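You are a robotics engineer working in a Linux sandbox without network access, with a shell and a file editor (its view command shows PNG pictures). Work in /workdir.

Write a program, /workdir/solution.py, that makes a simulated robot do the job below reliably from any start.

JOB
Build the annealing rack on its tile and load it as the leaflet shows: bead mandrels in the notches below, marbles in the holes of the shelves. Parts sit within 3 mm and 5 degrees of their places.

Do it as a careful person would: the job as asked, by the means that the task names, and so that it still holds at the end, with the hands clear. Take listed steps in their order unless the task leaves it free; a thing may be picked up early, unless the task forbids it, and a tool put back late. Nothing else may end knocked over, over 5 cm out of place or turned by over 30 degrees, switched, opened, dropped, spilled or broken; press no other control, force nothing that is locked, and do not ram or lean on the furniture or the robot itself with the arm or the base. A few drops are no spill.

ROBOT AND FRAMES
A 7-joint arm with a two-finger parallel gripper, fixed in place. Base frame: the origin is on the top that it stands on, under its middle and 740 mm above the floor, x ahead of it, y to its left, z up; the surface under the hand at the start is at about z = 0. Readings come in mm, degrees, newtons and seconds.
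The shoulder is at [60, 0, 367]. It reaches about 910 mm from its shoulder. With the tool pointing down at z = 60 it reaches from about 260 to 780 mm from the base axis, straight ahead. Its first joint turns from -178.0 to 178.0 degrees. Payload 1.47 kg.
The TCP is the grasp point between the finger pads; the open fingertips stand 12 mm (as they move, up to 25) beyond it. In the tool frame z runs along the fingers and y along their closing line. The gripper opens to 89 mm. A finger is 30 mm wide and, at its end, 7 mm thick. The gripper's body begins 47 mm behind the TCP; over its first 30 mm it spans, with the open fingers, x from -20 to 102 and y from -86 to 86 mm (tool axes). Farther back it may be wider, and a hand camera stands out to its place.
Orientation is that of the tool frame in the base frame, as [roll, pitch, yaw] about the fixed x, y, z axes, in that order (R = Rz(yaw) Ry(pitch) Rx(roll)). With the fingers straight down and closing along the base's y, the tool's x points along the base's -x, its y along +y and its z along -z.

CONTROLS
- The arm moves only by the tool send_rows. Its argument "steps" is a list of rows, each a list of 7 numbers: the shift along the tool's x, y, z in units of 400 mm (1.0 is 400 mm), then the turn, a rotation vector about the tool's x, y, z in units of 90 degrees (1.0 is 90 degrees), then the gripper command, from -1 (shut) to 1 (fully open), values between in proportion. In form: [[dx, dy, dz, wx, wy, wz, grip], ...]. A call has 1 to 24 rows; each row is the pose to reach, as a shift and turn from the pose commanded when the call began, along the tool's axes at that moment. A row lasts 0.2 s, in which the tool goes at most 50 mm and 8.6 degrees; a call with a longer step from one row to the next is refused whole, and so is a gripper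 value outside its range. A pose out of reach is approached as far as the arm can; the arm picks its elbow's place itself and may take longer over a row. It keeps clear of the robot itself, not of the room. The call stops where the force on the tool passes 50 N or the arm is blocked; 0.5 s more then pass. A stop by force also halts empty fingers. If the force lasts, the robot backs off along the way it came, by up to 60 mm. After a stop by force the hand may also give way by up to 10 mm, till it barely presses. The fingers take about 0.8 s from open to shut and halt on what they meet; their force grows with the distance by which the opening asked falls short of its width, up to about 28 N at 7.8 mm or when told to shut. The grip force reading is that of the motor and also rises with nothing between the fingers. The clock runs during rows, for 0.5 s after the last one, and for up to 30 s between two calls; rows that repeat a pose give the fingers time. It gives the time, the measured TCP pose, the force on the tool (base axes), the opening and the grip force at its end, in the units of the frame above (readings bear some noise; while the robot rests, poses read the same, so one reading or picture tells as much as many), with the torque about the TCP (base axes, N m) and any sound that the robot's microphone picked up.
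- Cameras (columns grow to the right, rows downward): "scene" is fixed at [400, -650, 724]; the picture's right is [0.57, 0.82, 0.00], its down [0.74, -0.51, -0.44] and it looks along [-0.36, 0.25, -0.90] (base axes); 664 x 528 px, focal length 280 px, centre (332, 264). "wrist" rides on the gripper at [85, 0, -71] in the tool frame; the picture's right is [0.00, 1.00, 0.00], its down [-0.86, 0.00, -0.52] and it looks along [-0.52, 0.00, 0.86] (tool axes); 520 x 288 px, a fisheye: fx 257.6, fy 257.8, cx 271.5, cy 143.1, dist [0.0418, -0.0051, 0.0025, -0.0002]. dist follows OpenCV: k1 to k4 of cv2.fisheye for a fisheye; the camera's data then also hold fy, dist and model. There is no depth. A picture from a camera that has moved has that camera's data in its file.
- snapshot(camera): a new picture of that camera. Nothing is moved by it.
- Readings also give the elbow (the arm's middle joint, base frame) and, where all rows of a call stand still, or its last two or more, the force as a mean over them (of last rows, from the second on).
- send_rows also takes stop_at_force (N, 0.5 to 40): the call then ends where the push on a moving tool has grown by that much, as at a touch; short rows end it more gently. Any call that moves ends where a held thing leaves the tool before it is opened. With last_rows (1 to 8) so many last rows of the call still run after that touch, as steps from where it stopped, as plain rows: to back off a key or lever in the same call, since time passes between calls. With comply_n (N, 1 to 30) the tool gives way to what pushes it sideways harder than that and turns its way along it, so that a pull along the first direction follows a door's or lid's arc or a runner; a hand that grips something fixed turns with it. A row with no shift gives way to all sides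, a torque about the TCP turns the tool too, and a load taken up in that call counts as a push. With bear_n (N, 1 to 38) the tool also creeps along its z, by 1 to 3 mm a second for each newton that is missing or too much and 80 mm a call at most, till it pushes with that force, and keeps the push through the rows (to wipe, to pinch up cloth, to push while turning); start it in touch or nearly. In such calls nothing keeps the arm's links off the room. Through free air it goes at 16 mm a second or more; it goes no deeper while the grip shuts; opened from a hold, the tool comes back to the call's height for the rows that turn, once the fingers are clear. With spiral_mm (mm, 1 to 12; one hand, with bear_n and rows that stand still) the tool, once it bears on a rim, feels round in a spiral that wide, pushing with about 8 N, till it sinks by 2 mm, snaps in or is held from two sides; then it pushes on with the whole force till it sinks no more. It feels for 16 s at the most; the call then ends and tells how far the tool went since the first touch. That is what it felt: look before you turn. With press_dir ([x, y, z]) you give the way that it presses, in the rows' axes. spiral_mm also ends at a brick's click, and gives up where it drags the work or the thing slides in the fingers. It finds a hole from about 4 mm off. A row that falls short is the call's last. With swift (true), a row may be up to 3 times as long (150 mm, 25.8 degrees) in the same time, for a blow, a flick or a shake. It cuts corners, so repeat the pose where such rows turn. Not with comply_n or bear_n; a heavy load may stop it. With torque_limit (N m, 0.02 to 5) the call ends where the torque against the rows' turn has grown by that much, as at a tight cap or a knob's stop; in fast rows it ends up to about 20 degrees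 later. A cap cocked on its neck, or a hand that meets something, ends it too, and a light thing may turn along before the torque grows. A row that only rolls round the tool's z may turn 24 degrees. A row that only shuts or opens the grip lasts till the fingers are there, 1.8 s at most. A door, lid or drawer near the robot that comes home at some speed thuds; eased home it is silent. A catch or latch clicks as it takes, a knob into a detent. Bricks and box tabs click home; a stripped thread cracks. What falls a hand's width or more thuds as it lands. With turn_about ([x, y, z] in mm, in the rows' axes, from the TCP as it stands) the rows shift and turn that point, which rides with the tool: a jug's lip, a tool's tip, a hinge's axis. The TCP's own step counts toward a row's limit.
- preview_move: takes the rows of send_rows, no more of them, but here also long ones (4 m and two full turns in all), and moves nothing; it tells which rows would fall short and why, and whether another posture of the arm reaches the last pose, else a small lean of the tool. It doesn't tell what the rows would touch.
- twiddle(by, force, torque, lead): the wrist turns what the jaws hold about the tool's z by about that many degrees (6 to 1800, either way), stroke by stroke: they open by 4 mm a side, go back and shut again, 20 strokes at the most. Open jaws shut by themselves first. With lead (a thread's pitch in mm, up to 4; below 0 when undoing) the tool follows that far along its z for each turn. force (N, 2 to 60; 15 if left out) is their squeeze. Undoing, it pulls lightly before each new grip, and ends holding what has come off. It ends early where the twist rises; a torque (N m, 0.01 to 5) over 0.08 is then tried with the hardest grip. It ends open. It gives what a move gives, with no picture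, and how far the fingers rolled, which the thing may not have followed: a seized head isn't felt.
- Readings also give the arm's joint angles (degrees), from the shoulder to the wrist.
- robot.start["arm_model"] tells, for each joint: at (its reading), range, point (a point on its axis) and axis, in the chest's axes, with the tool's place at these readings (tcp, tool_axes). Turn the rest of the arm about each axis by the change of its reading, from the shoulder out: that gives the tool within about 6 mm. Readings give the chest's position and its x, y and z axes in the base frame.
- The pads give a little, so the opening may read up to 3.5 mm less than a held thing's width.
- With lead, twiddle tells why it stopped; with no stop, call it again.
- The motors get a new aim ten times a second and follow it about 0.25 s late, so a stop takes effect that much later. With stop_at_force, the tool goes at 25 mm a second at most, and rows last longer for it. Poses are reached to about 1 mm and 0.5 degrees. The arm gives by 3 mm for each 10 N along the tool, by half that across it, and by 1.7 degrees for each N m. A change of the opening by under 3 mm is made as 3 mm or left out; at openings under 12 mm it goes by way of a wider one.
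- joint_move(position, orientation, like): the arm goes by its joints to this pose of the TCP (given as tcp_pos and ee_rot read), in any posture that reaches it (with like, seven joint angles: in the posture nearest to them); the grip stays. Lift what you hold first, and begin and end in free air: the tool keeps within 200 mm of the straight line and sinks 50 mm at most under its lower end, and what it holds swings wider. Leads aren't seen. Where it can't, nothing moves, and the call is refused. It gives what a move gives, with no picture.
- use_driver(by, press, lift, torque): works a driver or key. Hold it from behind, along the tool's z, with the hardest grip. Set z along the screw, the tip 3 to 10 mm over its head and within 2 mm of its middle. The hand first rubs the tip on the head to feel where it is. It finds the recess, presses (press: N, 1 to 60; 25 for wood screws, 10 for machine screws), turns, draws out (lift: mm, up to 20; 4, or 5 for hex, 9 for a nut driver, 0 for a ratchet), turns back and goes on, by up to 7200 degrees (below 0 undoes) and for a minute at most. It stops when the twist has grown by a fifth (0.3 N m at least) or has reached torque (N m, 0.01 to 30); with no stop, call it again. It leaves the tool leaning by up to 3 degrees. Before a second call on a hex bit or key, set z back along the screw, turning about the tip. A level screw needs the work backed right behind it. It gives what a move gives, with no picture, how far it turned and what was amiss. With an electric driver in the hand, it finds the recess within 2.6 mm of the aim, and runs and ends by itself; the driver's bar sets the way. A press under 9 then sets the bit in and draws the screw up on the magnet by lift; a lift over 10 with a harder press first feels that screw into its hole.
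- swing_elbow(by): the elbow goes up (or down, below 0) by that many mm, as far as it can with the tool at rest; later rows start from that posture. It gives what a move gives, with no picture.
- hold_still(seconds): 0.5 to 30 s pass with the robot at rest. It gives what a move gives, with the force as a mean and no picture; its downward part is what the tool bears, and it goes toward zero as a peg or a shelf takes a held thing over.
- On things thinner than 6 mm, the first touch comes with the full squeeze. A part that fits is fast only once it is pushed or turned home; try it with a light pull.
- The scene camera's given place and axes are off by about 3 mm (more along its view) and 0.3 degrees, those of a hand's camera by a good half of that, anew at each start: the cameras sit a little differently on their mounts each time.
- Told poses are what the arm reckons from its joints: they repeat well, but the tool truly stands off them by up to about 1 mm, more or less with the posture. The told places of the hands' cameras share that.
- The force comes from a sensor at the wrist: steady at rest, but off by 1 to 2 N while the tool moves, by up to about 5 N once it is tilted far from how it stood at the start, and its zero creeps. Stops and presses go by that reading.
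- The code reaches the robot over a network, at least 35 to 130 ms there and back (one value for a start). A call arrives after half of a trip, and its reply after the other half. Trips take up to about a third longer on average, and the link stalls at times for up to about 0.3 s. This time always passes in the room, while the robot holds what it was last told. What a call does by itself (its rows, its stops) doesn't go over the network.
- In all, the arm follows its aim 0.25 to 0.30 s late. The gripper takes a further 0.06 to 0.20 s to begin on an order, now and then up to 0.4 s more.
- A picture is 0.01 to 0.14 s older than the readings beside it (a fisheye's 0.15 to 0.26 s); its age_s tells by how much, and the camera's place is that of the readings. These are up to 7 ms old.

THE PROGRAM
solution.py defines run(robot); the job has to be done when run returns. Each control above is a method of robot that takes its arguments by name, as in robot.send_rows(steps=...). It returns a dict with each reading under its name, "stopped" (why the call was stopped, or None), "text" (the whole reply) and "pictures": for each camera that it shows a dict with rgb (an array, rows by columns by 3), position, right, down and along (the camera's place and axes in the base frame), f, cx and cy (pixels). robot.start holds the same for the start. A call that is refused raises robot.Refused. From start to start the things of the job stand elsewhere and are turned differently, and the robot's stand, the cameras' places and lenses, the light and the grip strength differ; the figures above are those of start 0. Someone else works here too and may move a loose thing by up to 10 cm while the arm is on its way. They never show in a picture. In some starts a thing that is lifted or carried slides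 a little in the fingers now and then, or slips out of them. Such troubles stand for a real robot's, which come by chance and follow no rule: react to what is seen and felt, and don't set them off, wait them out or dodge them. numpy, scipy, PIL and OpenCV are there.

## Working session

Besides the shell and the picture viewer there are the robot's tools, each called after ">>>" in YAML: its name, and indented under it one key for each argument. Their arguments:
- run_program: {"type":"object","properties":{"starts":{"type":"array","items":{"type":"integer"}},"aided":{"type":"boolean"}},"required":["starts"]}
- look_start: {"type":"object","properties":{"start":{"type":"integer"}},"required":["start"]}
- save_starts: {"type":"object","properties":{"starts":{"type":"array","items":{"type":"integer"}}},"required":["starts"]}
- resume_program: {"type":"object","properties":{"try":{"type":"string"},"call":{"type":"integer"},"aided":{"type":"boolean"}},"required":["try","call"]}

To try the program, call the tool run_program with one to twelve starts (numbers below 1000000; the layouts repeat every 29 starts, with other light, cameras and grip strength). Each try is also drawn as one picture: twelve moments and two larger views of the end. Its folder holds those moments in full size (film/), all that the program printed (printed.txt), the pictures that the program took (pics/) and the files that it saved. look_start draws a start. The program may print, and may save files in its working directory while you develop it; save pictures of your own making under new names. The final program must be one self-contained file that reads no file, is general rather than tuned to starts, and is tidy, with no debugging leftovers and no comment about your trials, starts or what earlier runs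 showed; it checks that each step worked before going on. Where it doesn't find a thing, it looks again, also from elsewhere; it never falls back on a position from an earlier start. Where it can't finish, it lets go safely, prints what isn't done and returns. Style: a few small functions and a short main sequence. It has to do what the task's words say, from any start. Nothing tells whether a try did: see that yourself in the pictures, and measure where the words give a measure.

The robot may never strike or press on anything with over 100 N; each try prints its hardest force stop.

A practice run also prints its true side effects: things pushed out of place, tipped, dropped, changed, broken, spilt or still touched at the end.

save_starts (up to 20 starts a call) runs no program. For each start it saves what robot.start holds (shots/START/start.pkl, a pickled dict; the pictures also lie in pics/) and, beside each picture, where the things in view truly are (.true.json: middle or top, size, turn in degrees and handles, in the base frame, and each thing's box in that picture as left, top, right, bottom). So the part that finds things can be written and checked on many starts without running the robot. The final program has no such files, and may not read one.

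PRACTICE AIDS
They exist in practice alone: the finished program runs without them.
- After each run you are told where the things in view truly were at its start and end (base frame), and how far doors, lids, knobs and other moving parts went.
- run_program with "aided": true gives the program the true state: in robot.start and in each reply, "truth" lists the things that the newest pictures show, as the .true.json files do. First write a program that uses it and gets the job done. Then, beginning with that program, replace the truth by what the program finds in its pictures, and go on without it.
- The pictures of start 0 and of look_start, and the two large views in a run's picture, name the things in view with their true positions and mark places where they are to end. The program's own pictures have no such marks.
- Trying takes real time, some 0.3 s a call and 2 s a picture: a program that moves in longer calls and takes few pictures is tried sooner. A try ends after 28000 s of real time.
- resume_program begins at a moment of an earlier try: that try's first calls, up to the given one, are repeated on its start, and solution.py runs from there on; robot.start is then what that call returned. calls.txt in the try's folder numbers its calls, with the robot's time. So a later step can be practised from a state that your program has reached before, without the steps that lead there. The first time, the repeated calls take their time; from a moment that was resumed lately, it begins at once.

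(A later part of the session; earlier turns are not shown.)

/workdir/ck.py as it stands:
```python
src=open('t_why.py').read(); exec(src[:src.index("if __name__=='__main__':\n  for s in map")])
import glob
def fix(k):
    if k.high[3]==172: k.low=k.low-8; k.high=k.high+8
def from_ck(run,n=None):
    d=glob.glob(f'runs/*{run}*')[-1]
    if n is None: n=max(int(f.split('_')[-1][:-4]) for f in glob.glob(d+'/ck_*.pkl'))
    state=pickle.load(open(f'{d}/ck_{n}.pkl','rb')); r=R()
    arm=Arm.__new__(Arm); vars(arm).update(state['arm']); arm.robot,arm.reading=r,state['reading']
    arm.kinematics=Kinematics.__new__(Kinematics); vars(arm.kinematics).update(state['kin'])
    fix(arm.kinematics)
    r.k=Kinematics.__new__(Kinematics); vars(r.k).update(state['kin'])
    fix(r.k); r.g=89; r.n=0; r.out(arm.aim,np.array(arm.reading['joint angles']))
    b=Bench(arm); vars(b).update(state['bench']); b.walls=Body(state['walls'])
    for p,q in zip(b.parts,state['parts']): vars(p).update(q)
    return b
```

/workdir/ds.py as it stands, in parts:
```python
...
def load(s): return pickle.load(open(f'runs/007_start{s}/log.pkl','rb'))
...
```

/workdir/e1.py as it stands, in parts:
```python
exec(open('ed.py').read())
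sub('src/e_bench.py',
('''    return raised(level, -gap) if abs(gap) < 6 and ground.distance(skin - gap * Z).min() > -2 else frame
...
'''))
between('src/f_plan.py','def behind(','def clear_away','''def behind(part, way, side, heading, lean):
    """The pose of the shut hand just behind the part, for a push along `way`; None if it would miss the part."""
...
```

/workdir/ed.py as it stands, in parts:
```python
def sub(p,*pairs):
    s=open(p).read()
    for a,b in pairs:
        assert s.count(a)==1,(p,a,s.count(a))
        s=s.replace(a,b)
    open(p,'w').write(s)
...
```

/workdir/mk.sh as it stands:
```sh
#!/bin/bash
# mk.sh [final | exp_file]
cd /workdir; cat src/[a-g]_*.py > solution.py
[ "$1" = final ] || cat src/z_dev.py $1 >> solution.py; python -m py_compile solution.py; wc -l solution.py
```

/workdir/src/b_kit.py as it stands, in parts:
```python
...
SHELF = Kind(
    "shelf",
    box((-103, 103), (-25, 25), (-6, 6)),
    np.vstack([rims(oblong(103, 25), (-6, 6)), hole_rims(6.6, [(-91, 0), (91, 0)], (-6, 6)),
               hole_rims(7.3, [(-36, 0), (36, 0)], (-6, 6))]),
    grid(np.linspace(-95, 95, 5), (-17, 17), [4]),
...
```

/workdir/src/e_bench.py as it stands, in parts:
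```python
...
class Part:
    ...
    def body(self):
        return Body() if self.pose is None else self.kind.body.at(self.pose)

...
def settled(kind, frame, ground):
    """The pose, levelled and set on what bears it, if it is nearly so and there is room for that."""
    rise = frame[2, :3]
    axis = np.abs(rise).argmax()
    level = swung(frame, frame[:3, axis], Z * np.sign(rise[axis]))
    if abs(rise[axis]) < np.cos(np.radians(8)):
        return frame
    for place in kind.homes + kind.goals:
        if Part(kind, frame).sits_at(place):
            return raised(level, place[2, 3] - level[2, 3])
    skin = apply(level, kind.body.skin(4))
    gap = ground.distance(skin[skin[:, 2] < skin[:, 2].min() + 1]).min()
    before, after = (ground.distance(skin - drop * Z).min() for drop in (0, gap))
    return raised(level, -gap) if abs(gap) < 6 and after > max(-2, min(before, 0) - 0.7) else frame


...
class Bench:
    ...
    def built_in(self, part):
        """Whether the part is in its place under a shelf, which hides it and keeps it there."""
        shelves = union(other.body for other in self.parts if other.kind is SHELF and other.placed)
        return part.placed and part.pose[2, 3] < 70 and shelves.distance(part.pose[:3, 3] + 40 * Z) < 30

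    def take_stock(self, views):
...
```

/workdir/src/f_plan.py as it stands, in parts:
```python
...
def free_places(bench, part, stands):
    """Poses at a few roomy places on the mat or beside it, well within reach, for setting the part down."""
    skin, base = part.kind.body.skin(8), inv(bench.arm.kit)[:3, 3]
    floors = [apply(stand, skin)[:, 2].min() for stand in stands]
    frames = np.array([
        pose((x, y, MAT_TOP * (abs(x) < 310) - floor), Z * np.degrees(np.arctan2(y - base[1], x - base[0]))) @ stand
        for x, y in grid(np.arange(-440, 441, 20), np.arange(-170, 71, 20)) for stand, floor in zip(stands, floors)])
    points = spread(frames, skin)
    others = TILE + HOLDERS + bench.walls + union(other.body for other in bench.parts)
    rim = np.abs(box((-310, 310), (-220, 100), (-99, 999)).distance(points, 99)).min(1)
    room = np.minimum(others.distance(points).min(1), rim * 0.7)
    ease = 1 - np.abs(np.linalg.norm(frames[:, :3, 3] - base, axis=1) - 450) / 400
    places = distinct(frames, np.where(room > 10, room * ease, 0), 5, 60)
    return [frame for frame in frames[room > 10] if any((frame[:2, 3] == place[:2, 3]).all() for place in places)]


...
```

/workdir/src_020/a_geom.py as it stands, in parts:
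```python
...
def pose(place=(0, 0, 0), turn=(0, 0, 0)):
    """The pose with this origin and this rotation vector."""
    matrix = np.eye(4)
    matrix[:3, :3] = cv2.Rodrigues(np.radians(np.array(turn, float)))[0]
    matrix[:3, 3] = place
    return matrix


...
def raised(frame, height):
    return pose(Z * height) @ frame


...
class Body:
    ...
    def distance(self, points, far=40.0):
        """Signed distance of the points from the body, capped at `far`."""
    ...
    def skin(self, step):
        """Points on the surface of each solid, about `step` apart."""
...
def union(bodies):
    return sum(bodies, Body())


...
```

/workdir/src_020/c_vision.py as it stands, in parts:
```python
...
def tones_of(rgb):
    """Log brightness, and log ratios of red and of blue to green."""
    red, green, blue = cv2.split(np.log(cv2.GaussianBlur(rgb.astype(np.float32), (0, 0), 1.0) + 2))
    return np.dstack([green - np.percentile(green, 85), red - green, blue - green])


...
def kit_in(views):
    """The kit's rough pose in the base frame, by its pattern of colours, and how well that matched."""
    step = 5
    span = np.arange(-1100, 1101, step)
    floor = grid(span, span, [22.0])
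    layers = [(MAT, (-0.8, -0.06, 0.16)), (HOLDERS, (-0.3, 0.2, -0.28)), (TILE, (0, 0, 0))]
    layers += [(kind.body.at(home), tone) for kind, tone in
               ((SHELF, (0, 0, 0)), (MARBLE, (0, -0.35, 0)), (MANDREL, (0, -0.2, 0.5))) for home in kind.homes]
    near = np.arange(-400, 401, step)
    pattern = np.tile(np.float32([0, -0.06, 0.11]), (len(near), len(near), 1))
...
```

```bash
cd /workdir && export OMP_NUM_THREADS=1 OPENBLAS_NUM_THREADS=1 && cp -r src src_023 && python - <<'E'
from ed import *
sub('src/f_plan.py',
("""    room = np.minimum(others.distance(points).min(1), rim * 0.7)
""","""    room = np.min([others.distance(points).min(1), bench.walls.distance(points + 70 * Z).min(1), rim * 0.7], 0)
"""))
sub('src/e_bench.py',
("""        \"\"\"Whether the part is in its place under a shelf, which hides it and keeps it there.\"\"\"
        shelves = union(other.body for other in self.parts if other.kind is SHELF and other.placed)
        return part.placed and part.pose[2, 3] < 70 and shelves.distance(part.pose[:3, 3] + 40 * Z) < 30
""","""        \"\"\"Whether the part is in its place and all under shelves, which hide it and keep it there.\"\"\"
        shelves = union(other.body for other in self.parts if other.kind is SHELF and other.placed)
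        overhead = part.body.skin(8) * (1, 1, 0) + SHELF.goals[0][2, 3] * Z
        return part.placed and part.pose[2, 3] < 70 and shelves.distance(overhead).max() < 20
"""),
("""    if abs(rise[axis]) < np.cos(np.radians(8)):
        return frame
    for place""","""    tilt = np.degrees(np.arccos(min(abs(rise[axis]), 1)))
    for place"""),
("""    gap = ground.distance(skin[skin[:, 2] < skin[:, 2].min() + 1]).min()
    before, after = (ground.distance(skin - drop * Z).min() for drop in (0, gap))
    return raised(level, -gap) if abs(gap) < 6 and after > max(-2, min(before, 0) - 0.7) else frame
""","""    gaps = ground.distance(skin[skin[:, 2] < skin[:, 2].min() + 1])
    gap, flat = gaps.min(), np.ptp(gaps) < 1.5
    before, after = (ground.distance(skin - drop * Z).min() for drop in (0, gap))
    borne = abs(gap) < 6 and after > max(-2, min(before, 0) - 0.7)
    return raised(level, -gap) if borne and tilt < (20 if flat else 8) else frame
"""))
sub('src/c_vision.py',
('"""The kit\'s rough pose in the base frame, by its pattern of colours, and how well that matched."""',
 '"""The kit\'s rough pose in the views\' frame, by its pattern of colours."""'))
E
./mk.sh; cat t_sv.py | head -40; cat t_plan.py | head -60
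```

```text
1690 solution.py
# t_sv.py run... : replay the first survey; true and false scores
exec(open('ck.py').read()); src=open('sv.py').read(); exec(src[src.index('import glob'):src.index('if __name__')])
import tab
def replay(run):
    d=glob.glob(f'runs/*{run}')[-1]; s=int(d.split('start')[-1])%29
    r=R(); r.start=pickle.load(open(f'shots/{s}/start.pkl','rb')); arm=Arm(r); b=Bench(arm)
    if '007' in d:
        L=load(s); shots=[(e['cam'],e['tool'],e['gap']) for e in L if e['tag']=='survey']; arm.kit=L[0]['K']
    else:
        S=pickle.load(open(d+'/shots.pkl','rb')); k=S[2]['kit']; shots=[e['shot'] for e in S[2:12] if np.allclose(e['kit'],k)]; arm.kit=k
    assert b.calibrate(shots)
    lf,sh=leaflet_in([arm.view(x) for x in shots]); b.walls=LEAFLET.body.at(lf)+ROBOT_STAND.at(inv(arm.kit))
    T=[(t['name'],apply(inv(arm.kit),t['centre']),t) for t in tab.things(s)]
    return b,b.views(shots),T,sh
if __name__=='__main__':
  for run in sys.argv[1:]:
    b,V,T,sh=replay(run); t=time.time(); b.take_stock(V); line=f'{run} lf{sh:.2f} w{_f(100*b.arm.white)} {time.time()-t:.0f}s'
    for kind in PARTS:
        tr=[c for n,c,t in T if kind.name==[k for k in ('rest','mandrel','post','shelf','marble','') if k in n][0]]
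        line+=' | '+kind.name[:4]
        for p in b.parts:
            if p.kind is kind:
                if p.pose is None: line+=' LOST'; continue
                o=b.world(p); f,e=fit(kind.outline,kind.body,p.pose,V,o,(1,1,1,1,1,1)); c=colour_seen(kind,f,V,o); err=min(np.linalg.norm(p.pose[:3,3]-c_) for c_ in tr)
                if kind in(POST,SHELF) or e*c<.6 or err>1.8: line+=' %d/%d'%(100*e,100*c)+('!%.0f'%err if err>1.8 else '')
        if kind in (POST,SHELF):
            L0=LIKELY; LIKELY=0.05; keep=[p.pose for p in b.parts]
            for p in b.parts:
                if p.kind is kind: p.pose=None
            fs=[f for f in b.search(kind,V,kind.homes+kind.goals) if not overlaps(kind,f,union(q.kind.body.at(k) for q,k in zip(b.parts,keep) if k is not None))][:1]
            for f in fs: o=b.world(); line+=' false %d/%d'%(100*fit(kind.outline,kind.body,f,V,o,(1,)*6)[1],100*colour_seen(kind,f,V,o))+_f(f[:3,3])
            for p,k in zip(b.parts,keep): p.pose=k
            LIKELY=L0
    print(line,flush=True)
exec(open('ds.py').read())
for f in ('e_bench','f_plan','g_job'): exec(open(f'src/{f}.py').read())
def _f(v, n=0): return "(" + ",".join(f"{x:.{n}f}" for x in v) + ")"
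def _h(T): return "hd%.0f ln%.0f ro%.0f" % (np.degrees(np.arctan2(T[1, 0], T[0, 0])), np.degrees(np.arcsin(T[2, 0])), np.degrees(np.arcsin(T[2, 1])))
import os
class R:
    """kinematic stand-in for the robot"""
    class Refused(Exception): pass
    def out(self,T,q): 
        self.T,self.q=T,q; return {'tcp_pos':T[:3,3],'ee_rot':Rotation.from_matrix(T[:3,:3]).as_euler('xyz',degrees=True),'joint angles':q,'finger_gap':self.g,'stopped':None,'text':''}
    def joint_move(self,position,orientation,like): self.n+=1; return self.out(reading_pose({'tcp_pos':position,'ee_rot':orientation}),np.array(like))
    def send_rows(self,steps,**k):
        q=self.q; self.g=(steps[-1][6]+1)*44.5
        for s in steps:
            T=self.T@pose(np.array(s[:3])*400,np.array(s[3:6])*90); q2=self.k.solve(T,q,1)
            if q2 is None: print('      row out of reach',_f(q))
            else: q=q2
        return self.out(T,q)
def bench_of(s):
    r=R(); r.start=pickle.load(open(f'shots/{s}/start.pkl','rb')); arm=Arm(r); b=Bench(arm); r.k=Kinematics(r.start); r.g=89; r.n=0; r.out(arm.aim,np.array(r.start['joint angles']))
    arm.kit,b.walls,ps=pickle.load(open(f'v/b{s}.pkl','rb'))
    for p,q in zip(b.parts,ps): p.pose=tidied(p.kind,q)
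    arm.move(raised(arm.hand, max(0, 400 - arm.hand[2, 3])))
    return b
def nm(b):
    kind,goal=open_goals(b)[0]; loose=[p for p in b.parts if p.loose]; b.wanted=[p for p in loose if p.stray] or [p for p in loose if p.kind is kind]
    return next_move(b,b.wanted,kind,goal)
def act(b,m):
    arm=b.arm; o=b.world(m.part); h=m.source@m.grip.hand; held=inv(m.grip.hand); t=m.target@m.grip.hand
    arm.travel(backed(h,HOVER),b.world(),onward=[h]); arm.jaws(m.grip.width); arm.move(h,10); m.q=arm.reading['joint angles']; arm.move(raised(h,25),10)
    arm.travel(raised(t,m.part.kind.sink+18),o,m.part.kind.body.at(held),[t]); arm.move(t,10); m.part.pose=tidied(m.part.kind,m.target); m.part.staged=True; arm.move(backed(t,HOVER),10); arm.jaws(89)
for s in [int(a) for a in sys.argv[1:] if __name__=='__main__']:
    b=bench_of(s); print('S',s)
    for i in range(24):
        if not open_goals(b): break
        t=time.time()
        try: m=nm(b)
        except Trouble as e: print('  !!',e); break
        if m is None: print('  !! none'); break
        t=time.time()-t; n=b.arm.robot.n; note=''
        try: act(b,m)
        except Trouble as e: note='!! '+str(e); b.tried+=[f@m.grip.hand for f in (m.source,m.target)]
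        if b.arm.robot.n>n+2: note+=' legs%d'%(b.arm.robot.n-n)
        if m.cost>8 or note or not m.part.placed or t>3: print('  ',m.part.kind.name,_f(m.source[:3,3]),_f(m.target[:3,3]),m.grip.width,'c%.1f'%m.cost,_h(m.source@m.grip.hand),'|',_h(m.target@m.grip.hand),'%.0fs'%t,_f(m.q) if hasattr(m,'q') and (abs(m.q[4])>70 or abs(m.q[2])>25 or m.q[3]>160) else '',note)
```

```bash
cd /workdir && export OMP_NUM_THREADS=1 OPENBLAS_NUM_THREADS=1 && ./mk.sh final && (timeout 550 python t_sv.py 019_start33 019_start44 020_start42 023_start85 020_start55 > a.txt 2>&1 &  timeout 550 python t_plan.py 0 3 5 7 9 13 > b.txt 2>&1; wait); cut -c1-250 a.txt b.txt
```

```text
1584 solution.py
019_start33 lf0.93 w(9,-7,-10) 23s | rest | mand | post 73/92 76/86 76/84 66/96 false 37/98(-230,-224,33) | shel 80/98 81/98 | marb
019_start44 lf0.93 w(-1,14,-15) 26s | rest | mand | post 80/98 63/98 77/89 71/94 false 37/98(-134,-227,35) | shel 85/98 87/98 | marb 61/91 64/92
020_start42 lf0.94 w(-16,11,-8) 45s | rest | mand | post 68/98 75/94 84/84 61/98 false 47/85(294,207,28) | shel 86/98 89/98 | marb
023_start85 lf0.93 w(11,4,-12) 29s | rest | mand | post 62/97 74/90 67/95 65/98 false 33/97(-90,111,24) | shel 78/98 76/95 | marb 62/95
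020_start55 lf0.93 w(-5,11,-12) 29s | rest | mand | post 78/97 78/97 80/89 68/98 false 54/98(-173,140,33) | shel 84/98 85/98 false 54/89(-140,190,48) | marb 62/92
S 0
   post (205,125,11) (-440,-90,10) 72 c13.5 hd-93 ln0 ro0 | hd-43 ln0 ro0 11s   legs3
   post (-440,-90,10) (-440,-170,36) 22 c18.0 hd-117 ln-35 ro0 | hd-85 ln55 ro0 3s   legs3
   post (-440,-170,36) (91,40,56) 22 c0.3 hd-105 ln0 ro0 | hd0 ln0 ro0 0s   legs3
   post (-33,137,11) (-380,-170,10) 22 c6.0 hd-81 ln0 ro0 | hd-93 ln0 ro0 8s  
   post (-380,-170,10) (-440,-30,36) 22 c17.3 hd-93 ln-45 ro0 | hd-14 ln45 ro0 3s  
   post (25,137,17) (-380,-170,10) 22 c5.2 hd-88 ln-14 ro0 | hd-93 ln0 ro0 6s  
   post (-380,-170,10) (-440,-30,36) 22 c17.3 hd-93 ln-45 ro0 | hd-14 ln45 ro0 3s  
S 3
   post (167,-23,28) (380,-170,36) 22 c18.2 hd0 ln28 ro-0 | hd-85 ln-55 ro0 44s  
   rest (120,12,30) (440,-70,6) 36 c22.3 hd-91 ln-0 ro34 | hd-59 ln0 ro0 20s (28,20,-2,152,-93,32,74) 
   rest (-217,-20,35) (0,40,37) 12 c0.7 hd-90 ln0 ro-0 | hd180 ln-0 ro0 0s   legs3
   rest (440,-70,6) (140,-50,84) 36 c18.8 hd-59 ln-30 ro0 | hd-16 ln60 ro-0 8s  
   rest (140,-50,84) (0,-40,37) 12 c16.3 hd74 ln60 ro-0 | hd180 ln-30 ro-0 0s  
   post (380,-170,36) (-91,40,56) 22 c0.3 hd-90 ln0 ro0 | hd180 ln0 ro0 4s  
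   post (-205,80,50) (91,40,56) 22 c1.7 hd-165 ln-0 ro-0 | hd180 ln0 ro0 4s  
   post (53,95,50) (-91,-40,56) 22 c1.6 hd-165 ln-15 ro-0 | hd180 ln-15 ro0 4s  
   post (211,84,50) (91,-40,56) 22 c6.2 hd-120 ln-30 ro0 | hd180 ln-30 ro0 3s  
S 5
   rest (-217,-20,35) (0,40,37) 12 c0.7 hd-90 ln0 ro-0 | hd180 ln-0 ro0 0s   legs4
   rest (128,-247,6) (400,-170,6) 36 c16.4 hd-176 ln-0 ro-0 | hd-96 ln0 ro0 19s  
   rest (400,-170,6) (360,-90,70) 36 c17.2 hd-96 ln-45 ro0 | hd166 ln45 ro0 10s  
   rest (360,-90,70) (0,-40,37) 12 c16.1 hd-104 ln-60 ro0 | hd0 ln30 ro0 0s  
   post (39,150,11) (440,-170,36) 22 c18.8 hd87 ln35 ro-0 | hd-90 ln-55 ro0 2s  
   post (-65,147,11) (400,-170,10) 22 c6.2 hd-91 ln0 ro0 | hd-111 ln0 ro0 7s  
   post (400,-170,10) (440,-90,36) 22 c18.0 hd-111 ln-35 ro0 | hd165 ln55 ro0 4s  
S 7
S 9
   post (161,136,21) (380,-170,10) 22 c6.8 hd-89 ln-24 ro0 | hd-105 ln0 ro0 7s  
   post (380,-170,10) (440,-110,36) 22 c17.6 hd-105 ln-45 ro0 | hd172 ln45 ro0 4s  
   shelf (-278,-40,32) (0,-40,88) 50 c8.1 hd-88 ln15 ro8 | hd-178 ln15 ro8 0s  
S 13
   mandrel (-70,-130,34) (54,0,46) 20 c10.6 hd-179 ln5 ro30 | hd-90 ln-0 ro0 0s  
   post (252,146,11) (400,-170,10) 22 c12.7 hd-89 ln-14 ro-15 | hd-96 ln-15 ro0 12s (-20,14,-1,169,-21,18,-44) 
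   post (400,-170,10) (440,-90,36) 22 c17.3 hd-96 ln-45 ro0 | hd165 ln45 ro0 3s  
   post (88,145,11) (400,-170,10) 22 c8.2 hd-86 ln0 ro0 | hd-111 ln0 ro0 9s  
   post (400,-170,10) (440,-90,36) 22 c18.0 hd-111 ln-35 ro0 | hd165 ln55 ro0 3s  
```

>>> run_program:
  starts: [87,88,90,92]
  aided: false

```text
start 87: the program ran to its end; ended at 979 s after 599 calls; force stops 0; side effects: none; picture: runs/024_start87/film.png
truly, at the start (base frame, mm): notched mandrel rest middle [144.0, -307.0, 35.0], turned 90.0 degrees; narrow kiln shelf middle [82.0, -327.0, 32.0], turned 90.0 degrees; notched mandrel rest middle [576.0, -307.0, 35.0], turned 90.0 degrees; narrow kiln shelf middle [638.0, -327.0, 32.0], turned 90.0 degrees; kiln post middle [327.0, -151.0, 11.0], turned -171.0 degrees; sea swirl marble middle [194.0, -452.0, 37.0], turned 0.0 degrees; bead mandrel middle [290.0, -467.0, 33.0], turned 0.0 degrees; kiln post middle [385.0, -151.0, 16.0], turned 7.0 degrees; sea swirl marble middle [526.0, -452.0, 37.0], turned 0.0 degrees; bead mandrel middle [430.0, -467.0, 33.0], turned 0.0 degrees; kiln post middle [194.0, -222.0, 54.0], turned 0.0 degrees; sea swirl marble middle [194.0, -392.0, 37.0], turned 0.0 degrees; bead mandrel middle [290.0, -417.0, 33.0], turned 0.0 degrees; kiln post middle [564.0, -163.0, 11.0], turned -78.0 degrees; sea swirl marble middle [526.0, -392.0, 37.0], turned 0.0 degrees; bead mandrel middle [430.0, -417.0, 33.0], turned 0.0 degrees
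truly, at the end (base frame, mm): notched mandrel rest middle [360.0, -328.0, 37.0], turned 180.0 degrees; narrow kiln shelf middle [361.0, -327.0, 88.0], turned 180.0 degrees; narrow kiln shelf middle [360.0, -247.0, 88.0], turned 180.0 degrees; kiln post middle [270.0, -327.0, 56.0], turned -57.0 degrees; sea swirl marble middle [325.0, -327.0, 105.0], turned 15.0 degrees; bead mandrel middle [414.0, -287.0, 46.0], turned -90.0 degrees; kiln post middle [451.0, -248.0, 56.0], turned 131.0 degrees; sea swirl marble middle [324.0, -247.0, 105.0], turned 14.0 degrees; bead mandrel middle [341.0, -287.0, 46.0], turned -90.0 degrees; kiln post middle [269.0, -248.0, 56.0], turned 58.0 degrees; sea swirl marble middle [397.0, -327.0, 105.0], turned 41.0 degrees; bead mandrel middle [377.0, -288.0, 46.0], turned -90.0 degrees; kiln post middle [452.0, -327.0, 56.0], turned 138.0 degrees; sea swirl marble middle [396.0, -247.0, 105.0], turned 1.0 degrees; bead mandrel middle [305.0, -286.0, 46.0], turned -90.0 degrees; kiln rack leaflet middle [453.0, -34.0, 133.0], turned -7.0 degrees
The rack is built and loaded.

start 88: the program ran to its end; ended at 723 s after 455 calls; force stops 0; side effects: none; picture: runs/024_start88/film.png
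truly, at the start (base frame, mm): notched mandrel rest middle [681.0, -247.0, 35.0], turned -135.0 degrees; narrow kiln shelf middle [739.0, -276.0, 32.0], turned -135.0 degrees; notched mandrel rest middle [375.0, 59.0, 35.0], turned -135.0 degrees; narrow kiln shelf middle [346.0, 117.0, 32.0], turned -135.0 degrees; kiln post middle [761.0, -46.0, 50.0], turned 116.0 degrees; sea swirl marble middle [748.0, -109.0, 37.0], turned 135.0 degrees; bead mandrel middle [691.0, -30.0, 33.0], turned 135.0 degrees; kiln post middle [437.0, 3.0, 50.0], turned -125.0 degrees; sea swirl marble middle [513.0, 126.0, 37.0], turned 135.0 degrees; bead mandrel middle [592.0, 69.0, 33.0], turned 135.0 degrees; kiln post middle [817.0, -159.0, 50.0], turned -51.0 degrees; sea swirl marble middle [706.0, -151.0, 37.0], turned 135.0 degrees; bead mandrel middle [656.0, -65.0, 33.0], turned 135.0 degrees; kiln post middle [393.0, -188.0, 11.0], turned 140.0 degrees; sea swirl marble middle [471.0, 84.0, 37.0], turned 135.0 degrees; bead mandrel middle [556.0, 33.0, 33.0], turned 135.0 degrees
truly, at the end (base frame, mm): notched mandrel rest middle [487.0, -137.0, 37.0], turned 135.0 degrees; narrow kiln shelf middle [543.0, -79.0, 88.0], turned 135.0 degrees; notched mandrel rest middle [543.0, -80.0, 37.0], turned 135.0 degrees; narrow kiln shelf middle [486.0, -137.0, 88.0], turned 135.0 degrees; kiln post middle [422.0, -72.0, 56.0], turned 72.0 degrees; sea swirl marble middle [568.0, -104.0, 105.0], turned 135.0 degrees; bead mandrel middle [528.0, -121.0, 46.0], turned -135.0 degrees; kiln post middle [551.0, -201.0, 56.0], turned -169.0 degrees; sea swirl marble middle [512.0, -162.0, 105.0], turned 106.0 degrees; bead mandrel middle [476.0, -70.0, 46.0], turned -135.0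 degrees; kiln post middle [607.0, -144.0, 56.0], turned -79.0 degrees; sea swirl marble middle [461.0, -111.0, 105.0], turned 137.0 degrees; bead mandrel middle [554.0, -146.0, 46.0], turned -135.0 degrees; kiln post middle [478.0, -15.0, 56.0], turned -169.0 degrees; sea swirl marble middle [517.0, -53.0, 105.0], turned 91.0 degrees; bead mandrel middle [502.0, -96.0, 46.0], turned -135.0 degrees
The rack is built and loaded.

start 90: the program ran to its end; ended at 880 s after 524 calls; force stops 0; side effects: none; picture: runs/024_start90/film.png
truly, at the start (base frame, mm): notched mandrel rest middle [610.0, -176.0, 35.0], turned -135.0 degrees; narrow kiln shelf middle [668.0, -206.0, 32.0], turned -135.0 degrees; notched mandrel rest middle [350.0, 38.0, 29.0], turned 44.0 degrees; narrow kiln shelf middle [275.0, 187.0, 32.0], turned -135.0 degrees; kiln post middle [339.0, -67.0, 50.0], turned 115.0 degrees; sea swirl marble middle [677.0, -38.0, 37.0], turned 135.0 degrees; bead mandrel middle [620.0, 41.0, 33.0], turned 135.0 degrees; kiln post middle [235.0, 52.0, 50.0], turned 147.0 degrees; sea swirl marble middle [443.0, 197.0, 37.0], turned 135.0 degrees; bead mandrel middle [521.0, 140.0, 33.0], turned 135.0 degrees; kiln post middle [531.0, -238.0, 50.0], turned -66.0 degrees; sea swirl marble middle [635.0, -80.0, 37.0], turned 135.0 degrees; bead mandrel middle [585.0, 5.0, 33.0], turned 135.0 degrees; kiln post middle [341.0, 97.0, 28.0], turned 40.0 degrees; sea swirl marble middle [400.0, 154.0, 37.0], turned 135.0 degrees; bead mandrel middle [486.0, 104.0, 33.0], turned 135.0 degrees
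truly, at the end (base frame, mm): notched mandrel rest middle [416.0, -66.0, 37.0], turned 135.0 degrees; narrow kiln shelf middle [416.0, -66.0, 88.0], turned 135.0 degrees; notched mandrel rest middle [473.0, -9.0, 37.0], turned -45.0 degrees; narrow kiln shelf middle [472.0, -9.0, 88.0], turned 135.0 degrees; kiln post middle [351.0, -2.0, 56.0], turned 68.0 degrees; sea swirl marble middle [441.0, -92.0, 105.0], turned 120.0 degrees; bead mandrel middle [457.0, -51.0, 46.0], turned -135.0 degrees; kiln post middle [408.0, 56.0, 56.0], turned 102.0 degrees; sea swirl marble middle [390.0, -41.0, 105.0], turned 105.0 degrees; bead mandrel middle [406.0, 0.0, 46.0], turned -135.0 degrees; kiln post middle [536.0, -73.0, 56.0], turned -80.0 degrees; sea swirl marble middle [497.0, -34.0, 105.0], turned 134.0 degrees; bead mandrel middle [482.0, -76.0, 46.0], turned -135.0 degrees; kiln post middle [480.0, -130.0, 56.0], turned -169.0 degrees; sea swirl marble middle [446.0, 17.0, 105.0], turned 90.0 degrees; bead mandrel middle [431.0, -26.0, 46.0], turned -135.0 degrees
The rack is built and loaded.

start 92: the program ran to its end; ended at 979 s after 580 calls; force stops 0; side effects: none; picture: runs/024_start92/film.png
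truly, at the start (base frame, mm): notched mandrel rest middle [646.0, -282.0, 35.0], turned -135.0 degrees; narrow kiln shelf middle [704.0, -312.0, 32.0], turned -135.0 degrees; notched mandrel rest middle [563.0, 122.0, 6.0], turned -41.0 degrees; narrow kiln shelf middle [310.0, 81.0, 32.0], turned -135.0 degrees; kiln post middle [346.0, -221.0, 11.0], turned 131.0 degrees; sea swirl marble middle [713.0, -144.0, 37.0], turned 135.0 degrees; bead mandrel middle [656.0, -65.0, 33.0], turned 135.0 degrees; kiln post middle [422.0, -292.0, 11.0], turned -46.0 degrees; sea swirl marble middle [478.0, 91.0, 37.0], turned 135.0 degrees; bead mandrel middle [556.0, 33.0, 33.0], turned 135.0 degrees; kiln post middle [350.0, -81.0, 50.0], turned -79.0 degrees; sea swirl marble middle [670.0, -186.0, 37.0], turned 135.0 degrees; bead mandrel middle [620.0, -101.0, 33.0], turned 135.0 degrees; kiln post middle [467.0, 164.0, 50.0], turned -138.0 degrees; sea swirl marble middle [436.0, 48.0, 37.0], turned 135.0 degrees; bead mandrel middle [521.0, -2.0, 33.0], turned 135.0 degrees
truly, at the end (base frame, mm): notched mandrel rest middle [451.0, -172.0, 37.0], turned 135.0 degrees; narrow kiln shelf middle [451.0, -172.0, 88.0], turned 135.0 degrees; notched mandrel rest middle [508.0, -115.0, 37.0], turned -45.0 degrees; narrow kiln shelf middle [508.0, -114.0, 88.0], turned 135.0 degrees; kiln post middle [443.0, -50.0, 56.0], turned -51.0 degrees; sea swirl marble middle [426.0, -147.0, 105.0], turned 134.0 degrees; bead mandrel middle [493.0, -156.0, 46.0], turned -135.0 degrees; kiln post middle [571.0, -179.0, 56.0], turned 109.0 degrees; sea swirl marble middle [533.0, -140.0, 105.0], turned 102.0 degrees; bead mandrel middle [441.0, -105.0, 46.0], turned -135.0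 degrees; kiln post middle [386.0, -108.0, 56.0], turned -96.0 degrees; sea swirl marble middle [477.0, -197.0, 105.0], turned 135.0 degrees; bead mandrel middle [519.0, -182.0, 46.0], turned -135.0 degrees; kiln post middle [516.0, -236.0, 56.0], turned 162.0 degrees; sea swirl marble middle [482.0, -89.0, 105.0], turned 151.0 degrees; bead mandrel middle [467.0, -131.0, 46.0], turned -135.0 degrees
Setback: the rest is not where it was
The rack is built and loaded.
```

```bash
cd /workdir; ls runs/024_start92 runs/024_start92/pics | head -30; cat runs/024_start92/printed.txt
```

```text
runs/024_start92:
calls.txt
film
film.png
pics
printed.txt
solution.py

runs/024_start92/pics:
000_scene.json
000_scene.png
000_wrist.json
000_wrist.png
003_scene.json
003_scene.png
005_wrist.json
005_wrist.png
009_wrist.json
009_wrist.png
012_wrist.json
012_wrist.png
016_wrist.json
016_wrist.png
020_wrist.json
020_wrist.png
023_wrist.json
023_wrist.png
027_wrist.json
027_wrist.png
031_wrist.json
Setback: the rest is not where it was
The rack is built and loaded.
```

View /workdir/runs/024_start92/film.png

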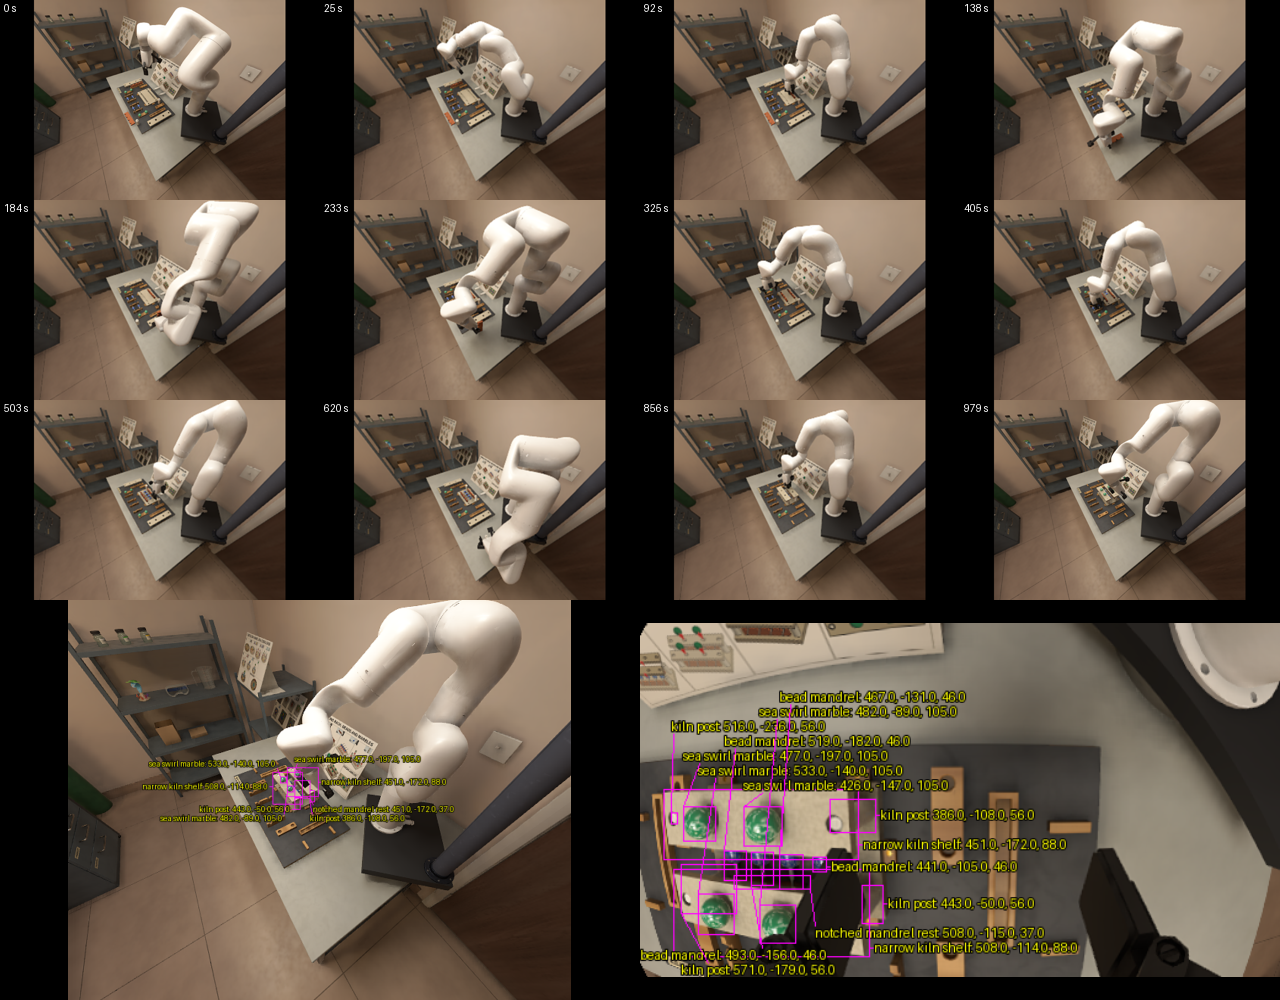

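```bash
cd /workdir && ls runs/024_start92/pics/*wrist.png | sed 's/.*pics.//;s/_wrist.png//' | tr '\n' ' '; grep -E "snapshot" runs/024_start92/calls.txt | sed -n 1,40p | awk '{printf "%s@%s ", $1,$2}'; python - <<'E'
import glob,cv2,numpy as np
fs=sorted(glob.glob('/workdir/runs/024_start92/pics/*wrist.png'))[8:24]
im=[cv2.imread(f) for f in fs]
for i,f in zip(im,fs): cv2.putText(i,f[-13:-10],(5,20),0,0.7,(0,255,255),2)
cv2.imwrite('/workdir/v/a.png',cv2.resize(np.vstack([np.hstack(im[k:k+4]) for k in range(0,16,4)]),None,fx=0.8,fy=0.8))
E
```

```text
000 005 009 012 016 020 023 027 031 043 055 060 072 082 088 100 109 115 122 128 132 136 139 142 145 149 155 166 176 182 192 202 208 218 228 233 244 254 259 270 279 282 293 302 306 316 326 330 341 350 355 366 376 381 391 401 406 417 426 431 442 451 454 457 460 463 466 469 474 484 492 496 507 516 519 529 540 543 553 562 565 576 585 589 599 609 612 615 618 621 624 627 3@2.3 5@3.4 8@12.7 11@16.1 14@18.8 17@25.7 20@28.5 23@31.0 26@67.2 36@84.3 45@97.7 49@120.5 59@139.3 68@152.6 73@168.7 83@189.4 91@202.4 96@213.0 102@223.6 107@234.5 111@242.5 114@245.8 117@248.7 120@255.6 123@258.6 126@261.1 131@285.1 141@305.7 150@319.5 155@324.6 165@341.0 174@354.8 179@361.3 189@377.7 198@391.9 203@398.5 213@415.1 222@428.4 227@434.9 237@451.7 
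```

View /workdir/v/a.png

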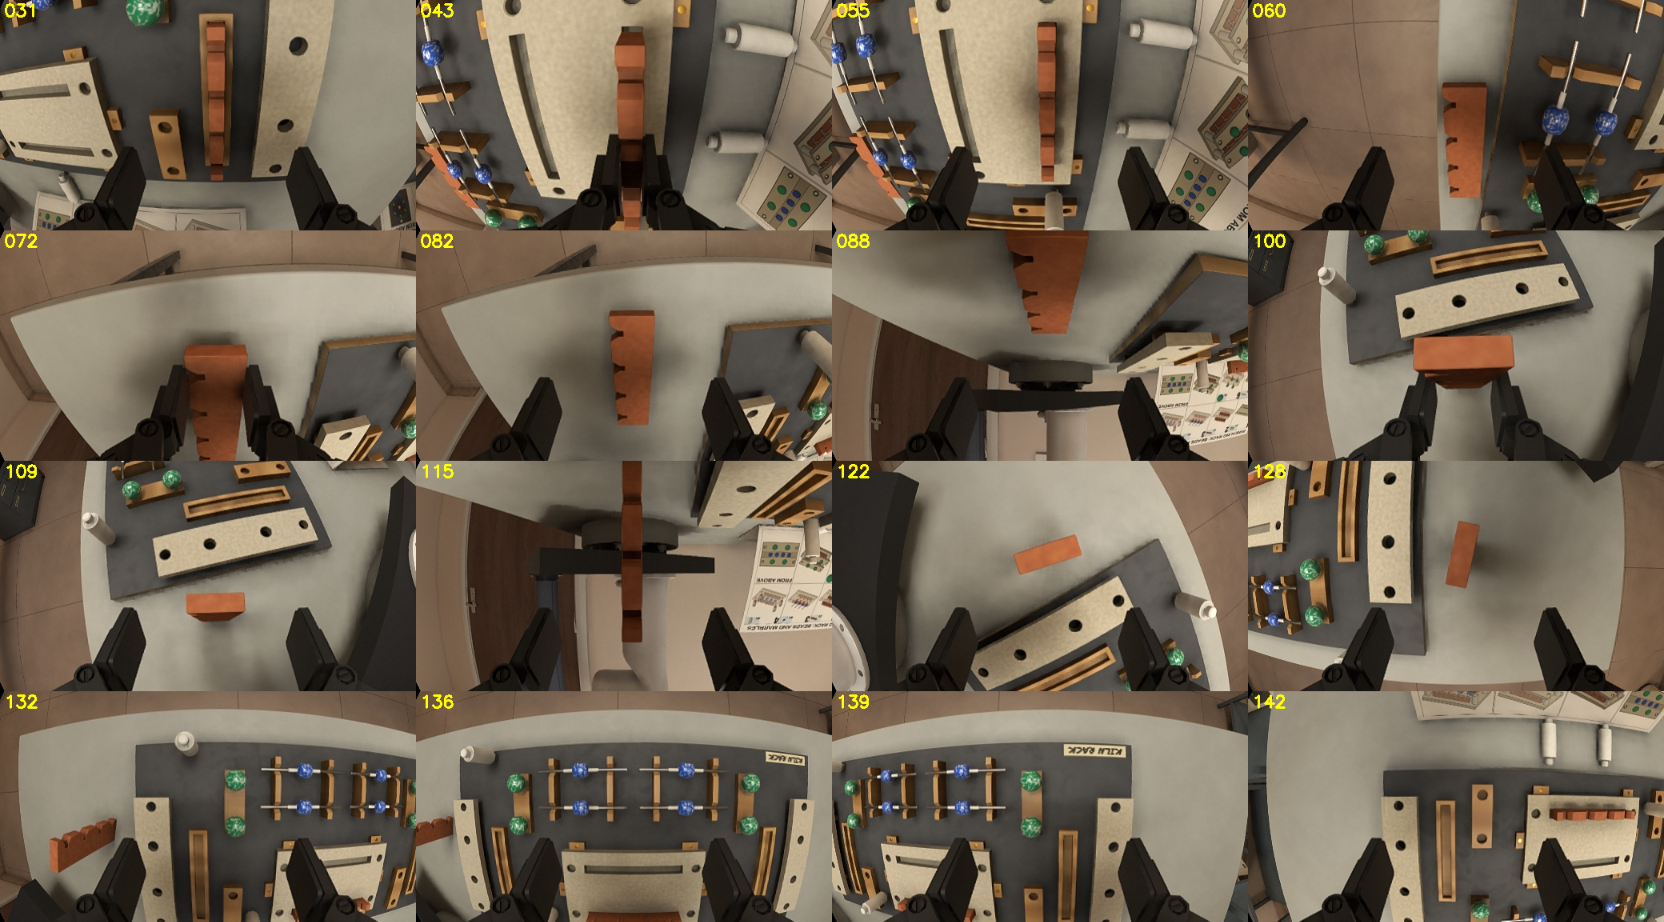

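```bash
cd /workdir && export OMP_NUM_THREADS=1 OPENBLAS_NUM_THREADS=1 && cat runs/024_start92/pics/115_wrist.json | head -c 900; echo; cat > /tmp/q.py <<'E'
exec(open('ck.py').read())
import json
d='runs/024_start92/pics/'
def pic(n):
    p=json.load(open(d+n+'.json')); p['rgb']=cv2.imread(d+n+'.png')[...,::-1].copy(); return p
for n,pts in (('115_wrist',[(270,20),(270,60),(270,110),(270,160),(270,200)]),('136_wrist',[(270,225),(250,225)]),('122_wrist',[(268,115)]),('109_wrist',[(268,178),(268,192)])):
    p=pic(n); t=tones_of(p['rgb'])
    for x,y in pts: print(n,(x,y),p['rgb'][y,x],np.round(t[y,x],2))
E
python /tmp/q.py
```

```text
{"position": [398.8, 246.5, 98.3], "right": [0.5389, -0.8424, -0.001], "down": [0.0162, 0.0091, 0.9998], "along": [-0.8422, -0.5388, 0.0185], "f": 257.6, "cx": 271.5, "cy": 143.1, "fy": 257.8, "dist": [0.0418, -0.0051, 0.0025, -0.0002], "model": "fisheye", "age_s": 0.173}
115_wrist (270, 20) [81 39 17] [-1.33  0.71 -0.75]
115_wrist (270, 60) [92 46 22] [-1.18  0.67 -0.71]
115_wrist (270, 110) [65 33 17] [-1.53  0.67 -0.63]
115_wrist (270, 160) [82 40 21] [-1.3   0.68 -0.61]
115_wrist (270, 200) [59 25 10] [-1.79  0.83 -0.92]
136_wrist (270, 225) [68 59 46] [-0.93  0.13 -0.25]
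136_wrist (250, 225) [66 57 44] [-0.96  0.14 -0.25]
122_wrist (268, 115) [185 102  63] [-0.52  0.58 -0.48]
109_wrist (268, 178) [182 102  62] [-0.41  0.57 -0.48]
109_wrist (268, 192) [71 33 16] [-1.49  0.74 -0.73]
```

```bash
cd /workdir && awk 'length>118{print FILENAME":"FNR": "length": "$0}' src/[a-g]_*.py; python - <<'E'
import ast,re,collections
s=open('/workdir/solution.py').read(); t=ast.parse(s)
names=collections.Counter(re.findall(r'[A-Za-z_]\w*',s))
for n in ast.walk(t):
    if isinstance(n,(ast.FunctionDef,ast.ClassDef)) and names[n.name]<2: print('unused',n.name)
    if isinstance(n,ast.Name) and isinstance(n.ctx,ast.Store) and names[n.id]<2: print('unused var',n.id)
    if isinstance(n,ast.FunctionDef):
        used={m.id for m in ast.walk(n) if isinstance(m,ast.Name) and isinstance(m.ctx,ast.Load)}
        for a in n.args.args:
            if a.arg not in used: print('unused arg',n.name,a.arg)
        for m in ast.walk(n):
            if isinstance(m,ast.Name) and isinstance(m.ctx,ast.Store) and m.id not in used and m.id!='_': print('unused local',n.name,m.id)
        L=n.end_lineno-n.lineno+1
        if L>22: print('long',n.name,L)
print(sum(isinstance(n,ast.FunctionDef) for n in ast.walk(t)))
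E
grep -n "#" solution.py | grep -v -- "-----" | cut -c1-150
```

```text
src/b_kit.py:167: 123:      for roll, below, cost in ((0, 13, 0), (0, 4, 3), (0, 1, 7), (8, 11, 0), (13.5, 8, 0), (17, 6.5, 2)) if roll or s > 0],
src/c_vision.py:295: 120:         turned = cv2.warpAffine(contrast(pattern), cv2.getRotationMatrix2D((middle, middle), yaw, 1), pattern.shape[:2])
src/e_bench.py:173: 124:         frame, share = fit(KIT_OUTLINE, FIXTURES, pose(), views, parts, (5, 5, 0.05, 0.02, 0.02, 1, 2, 2, 4, 0.3, 0.3, 0.3),
src/e_bench.py:230: 119:         guesses = [tidied(kind, climb(kind, rough, views)[0]) for rough in candidates(kind, views, ground, self.walls)]
src/f_plan.py:169: 122:             costs = [grip.cost + best_stance(bench, target @ kind.symmetries, grip, others, 25)[1] for grip in kind.grips]
src/f_plan.py:188: 122:         if other.pose is not None and other.pose[2, 3] > part.pose[2, 3] and in_the_way(part.kind, part.pose, other.body):
src/g_job.py:45: 120:                 (0.2, 0.2, 0.7, 0.5, 1.5, 0.5), hand @ pose(Z * 15), (4, 2.5, 1.5)) for way in ways for slide in SLIDES]
long fit 27
long candidates 30
long kit_in 30
long take 23
unused run
unused __add__
long match 25
147
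136:# An outline is an array of samples, each five vectors: a point, the tangent,
137:# the normals of the two faces that meet there, and three radii. A sample with
138:# radii lies on the axis of a round surface and stands for its contour.
228:    core: np.ndarray          # points that show the thing's own colour
229:    colour: tuple             # ranges of brightness, red, blue and red + blue
230:    postures: list            # turns in which it is searched for
233:    homes: list = field(default_factory=list)     # its places in the holders
234:    goals: list = field(default_factory=list)     # its places in the rack
235:    sink: float = 0                               # how deep it goes into such a place
236:    stands: list = field(default_factory=list)    # turns for setting it down (x away from the robot), handiest first
237:    leeway: tuple = (4, 4, 4)                     # how far off such a place it may seem while the place holds it
242:    hand: np.ndarray          # the hand's pose in the part's frame
278:UPRIGHT = turn(X, 90)         # a rest's y, which points to its notches, turned up
279:LYING = turn(Y, 90)           # a rod's z turned level
407:GLARE = (0, 0.03)             # the colour taken for overexposed pixels: that of any pale thing
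717:FOREARM = 58                  # how far its axis keeps from things
719:TUCKED = (-15, 0, 85)         # joints 2 to 4 when the hand is high over the table
747:        self.low[3], self.high[3] = 19, 180       # the elbow neither stretched nor folded
935:SURE = 0.55                   # the score at which a thing needs no further search
936:LIKELY = 0.38                 # the least score of a thing that a search finds
937:SEEN = 0.3                    # the same for a look at a place where it is expected
938:SHADE = (-0.35, 0.03, -0.03)  # under the hand things look darker and warmer
940:TOURS = (                     # the camera's place and heading for each picture
949:    pose: np.ndarray          # None while it is lost
950:    staged: bool = False      # whether the robot has set it down before
951:    doubted: bool = False     # whether it has to be searched for afresh
1047:        self.tried = []           # poses of the hand in which a grip went wrong or a push was made
1175:HOVER = 55                    # from here the hand looks at a part before taking it
1176:STROKE = 28                   # how far a part is pushed when there is no room to grip it
1178:SNUG = 6                      # the least by which the jaws open wider than a part
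1189:    held: np.ndarray = None   # the part's pose in the hand, once it is lifted
```

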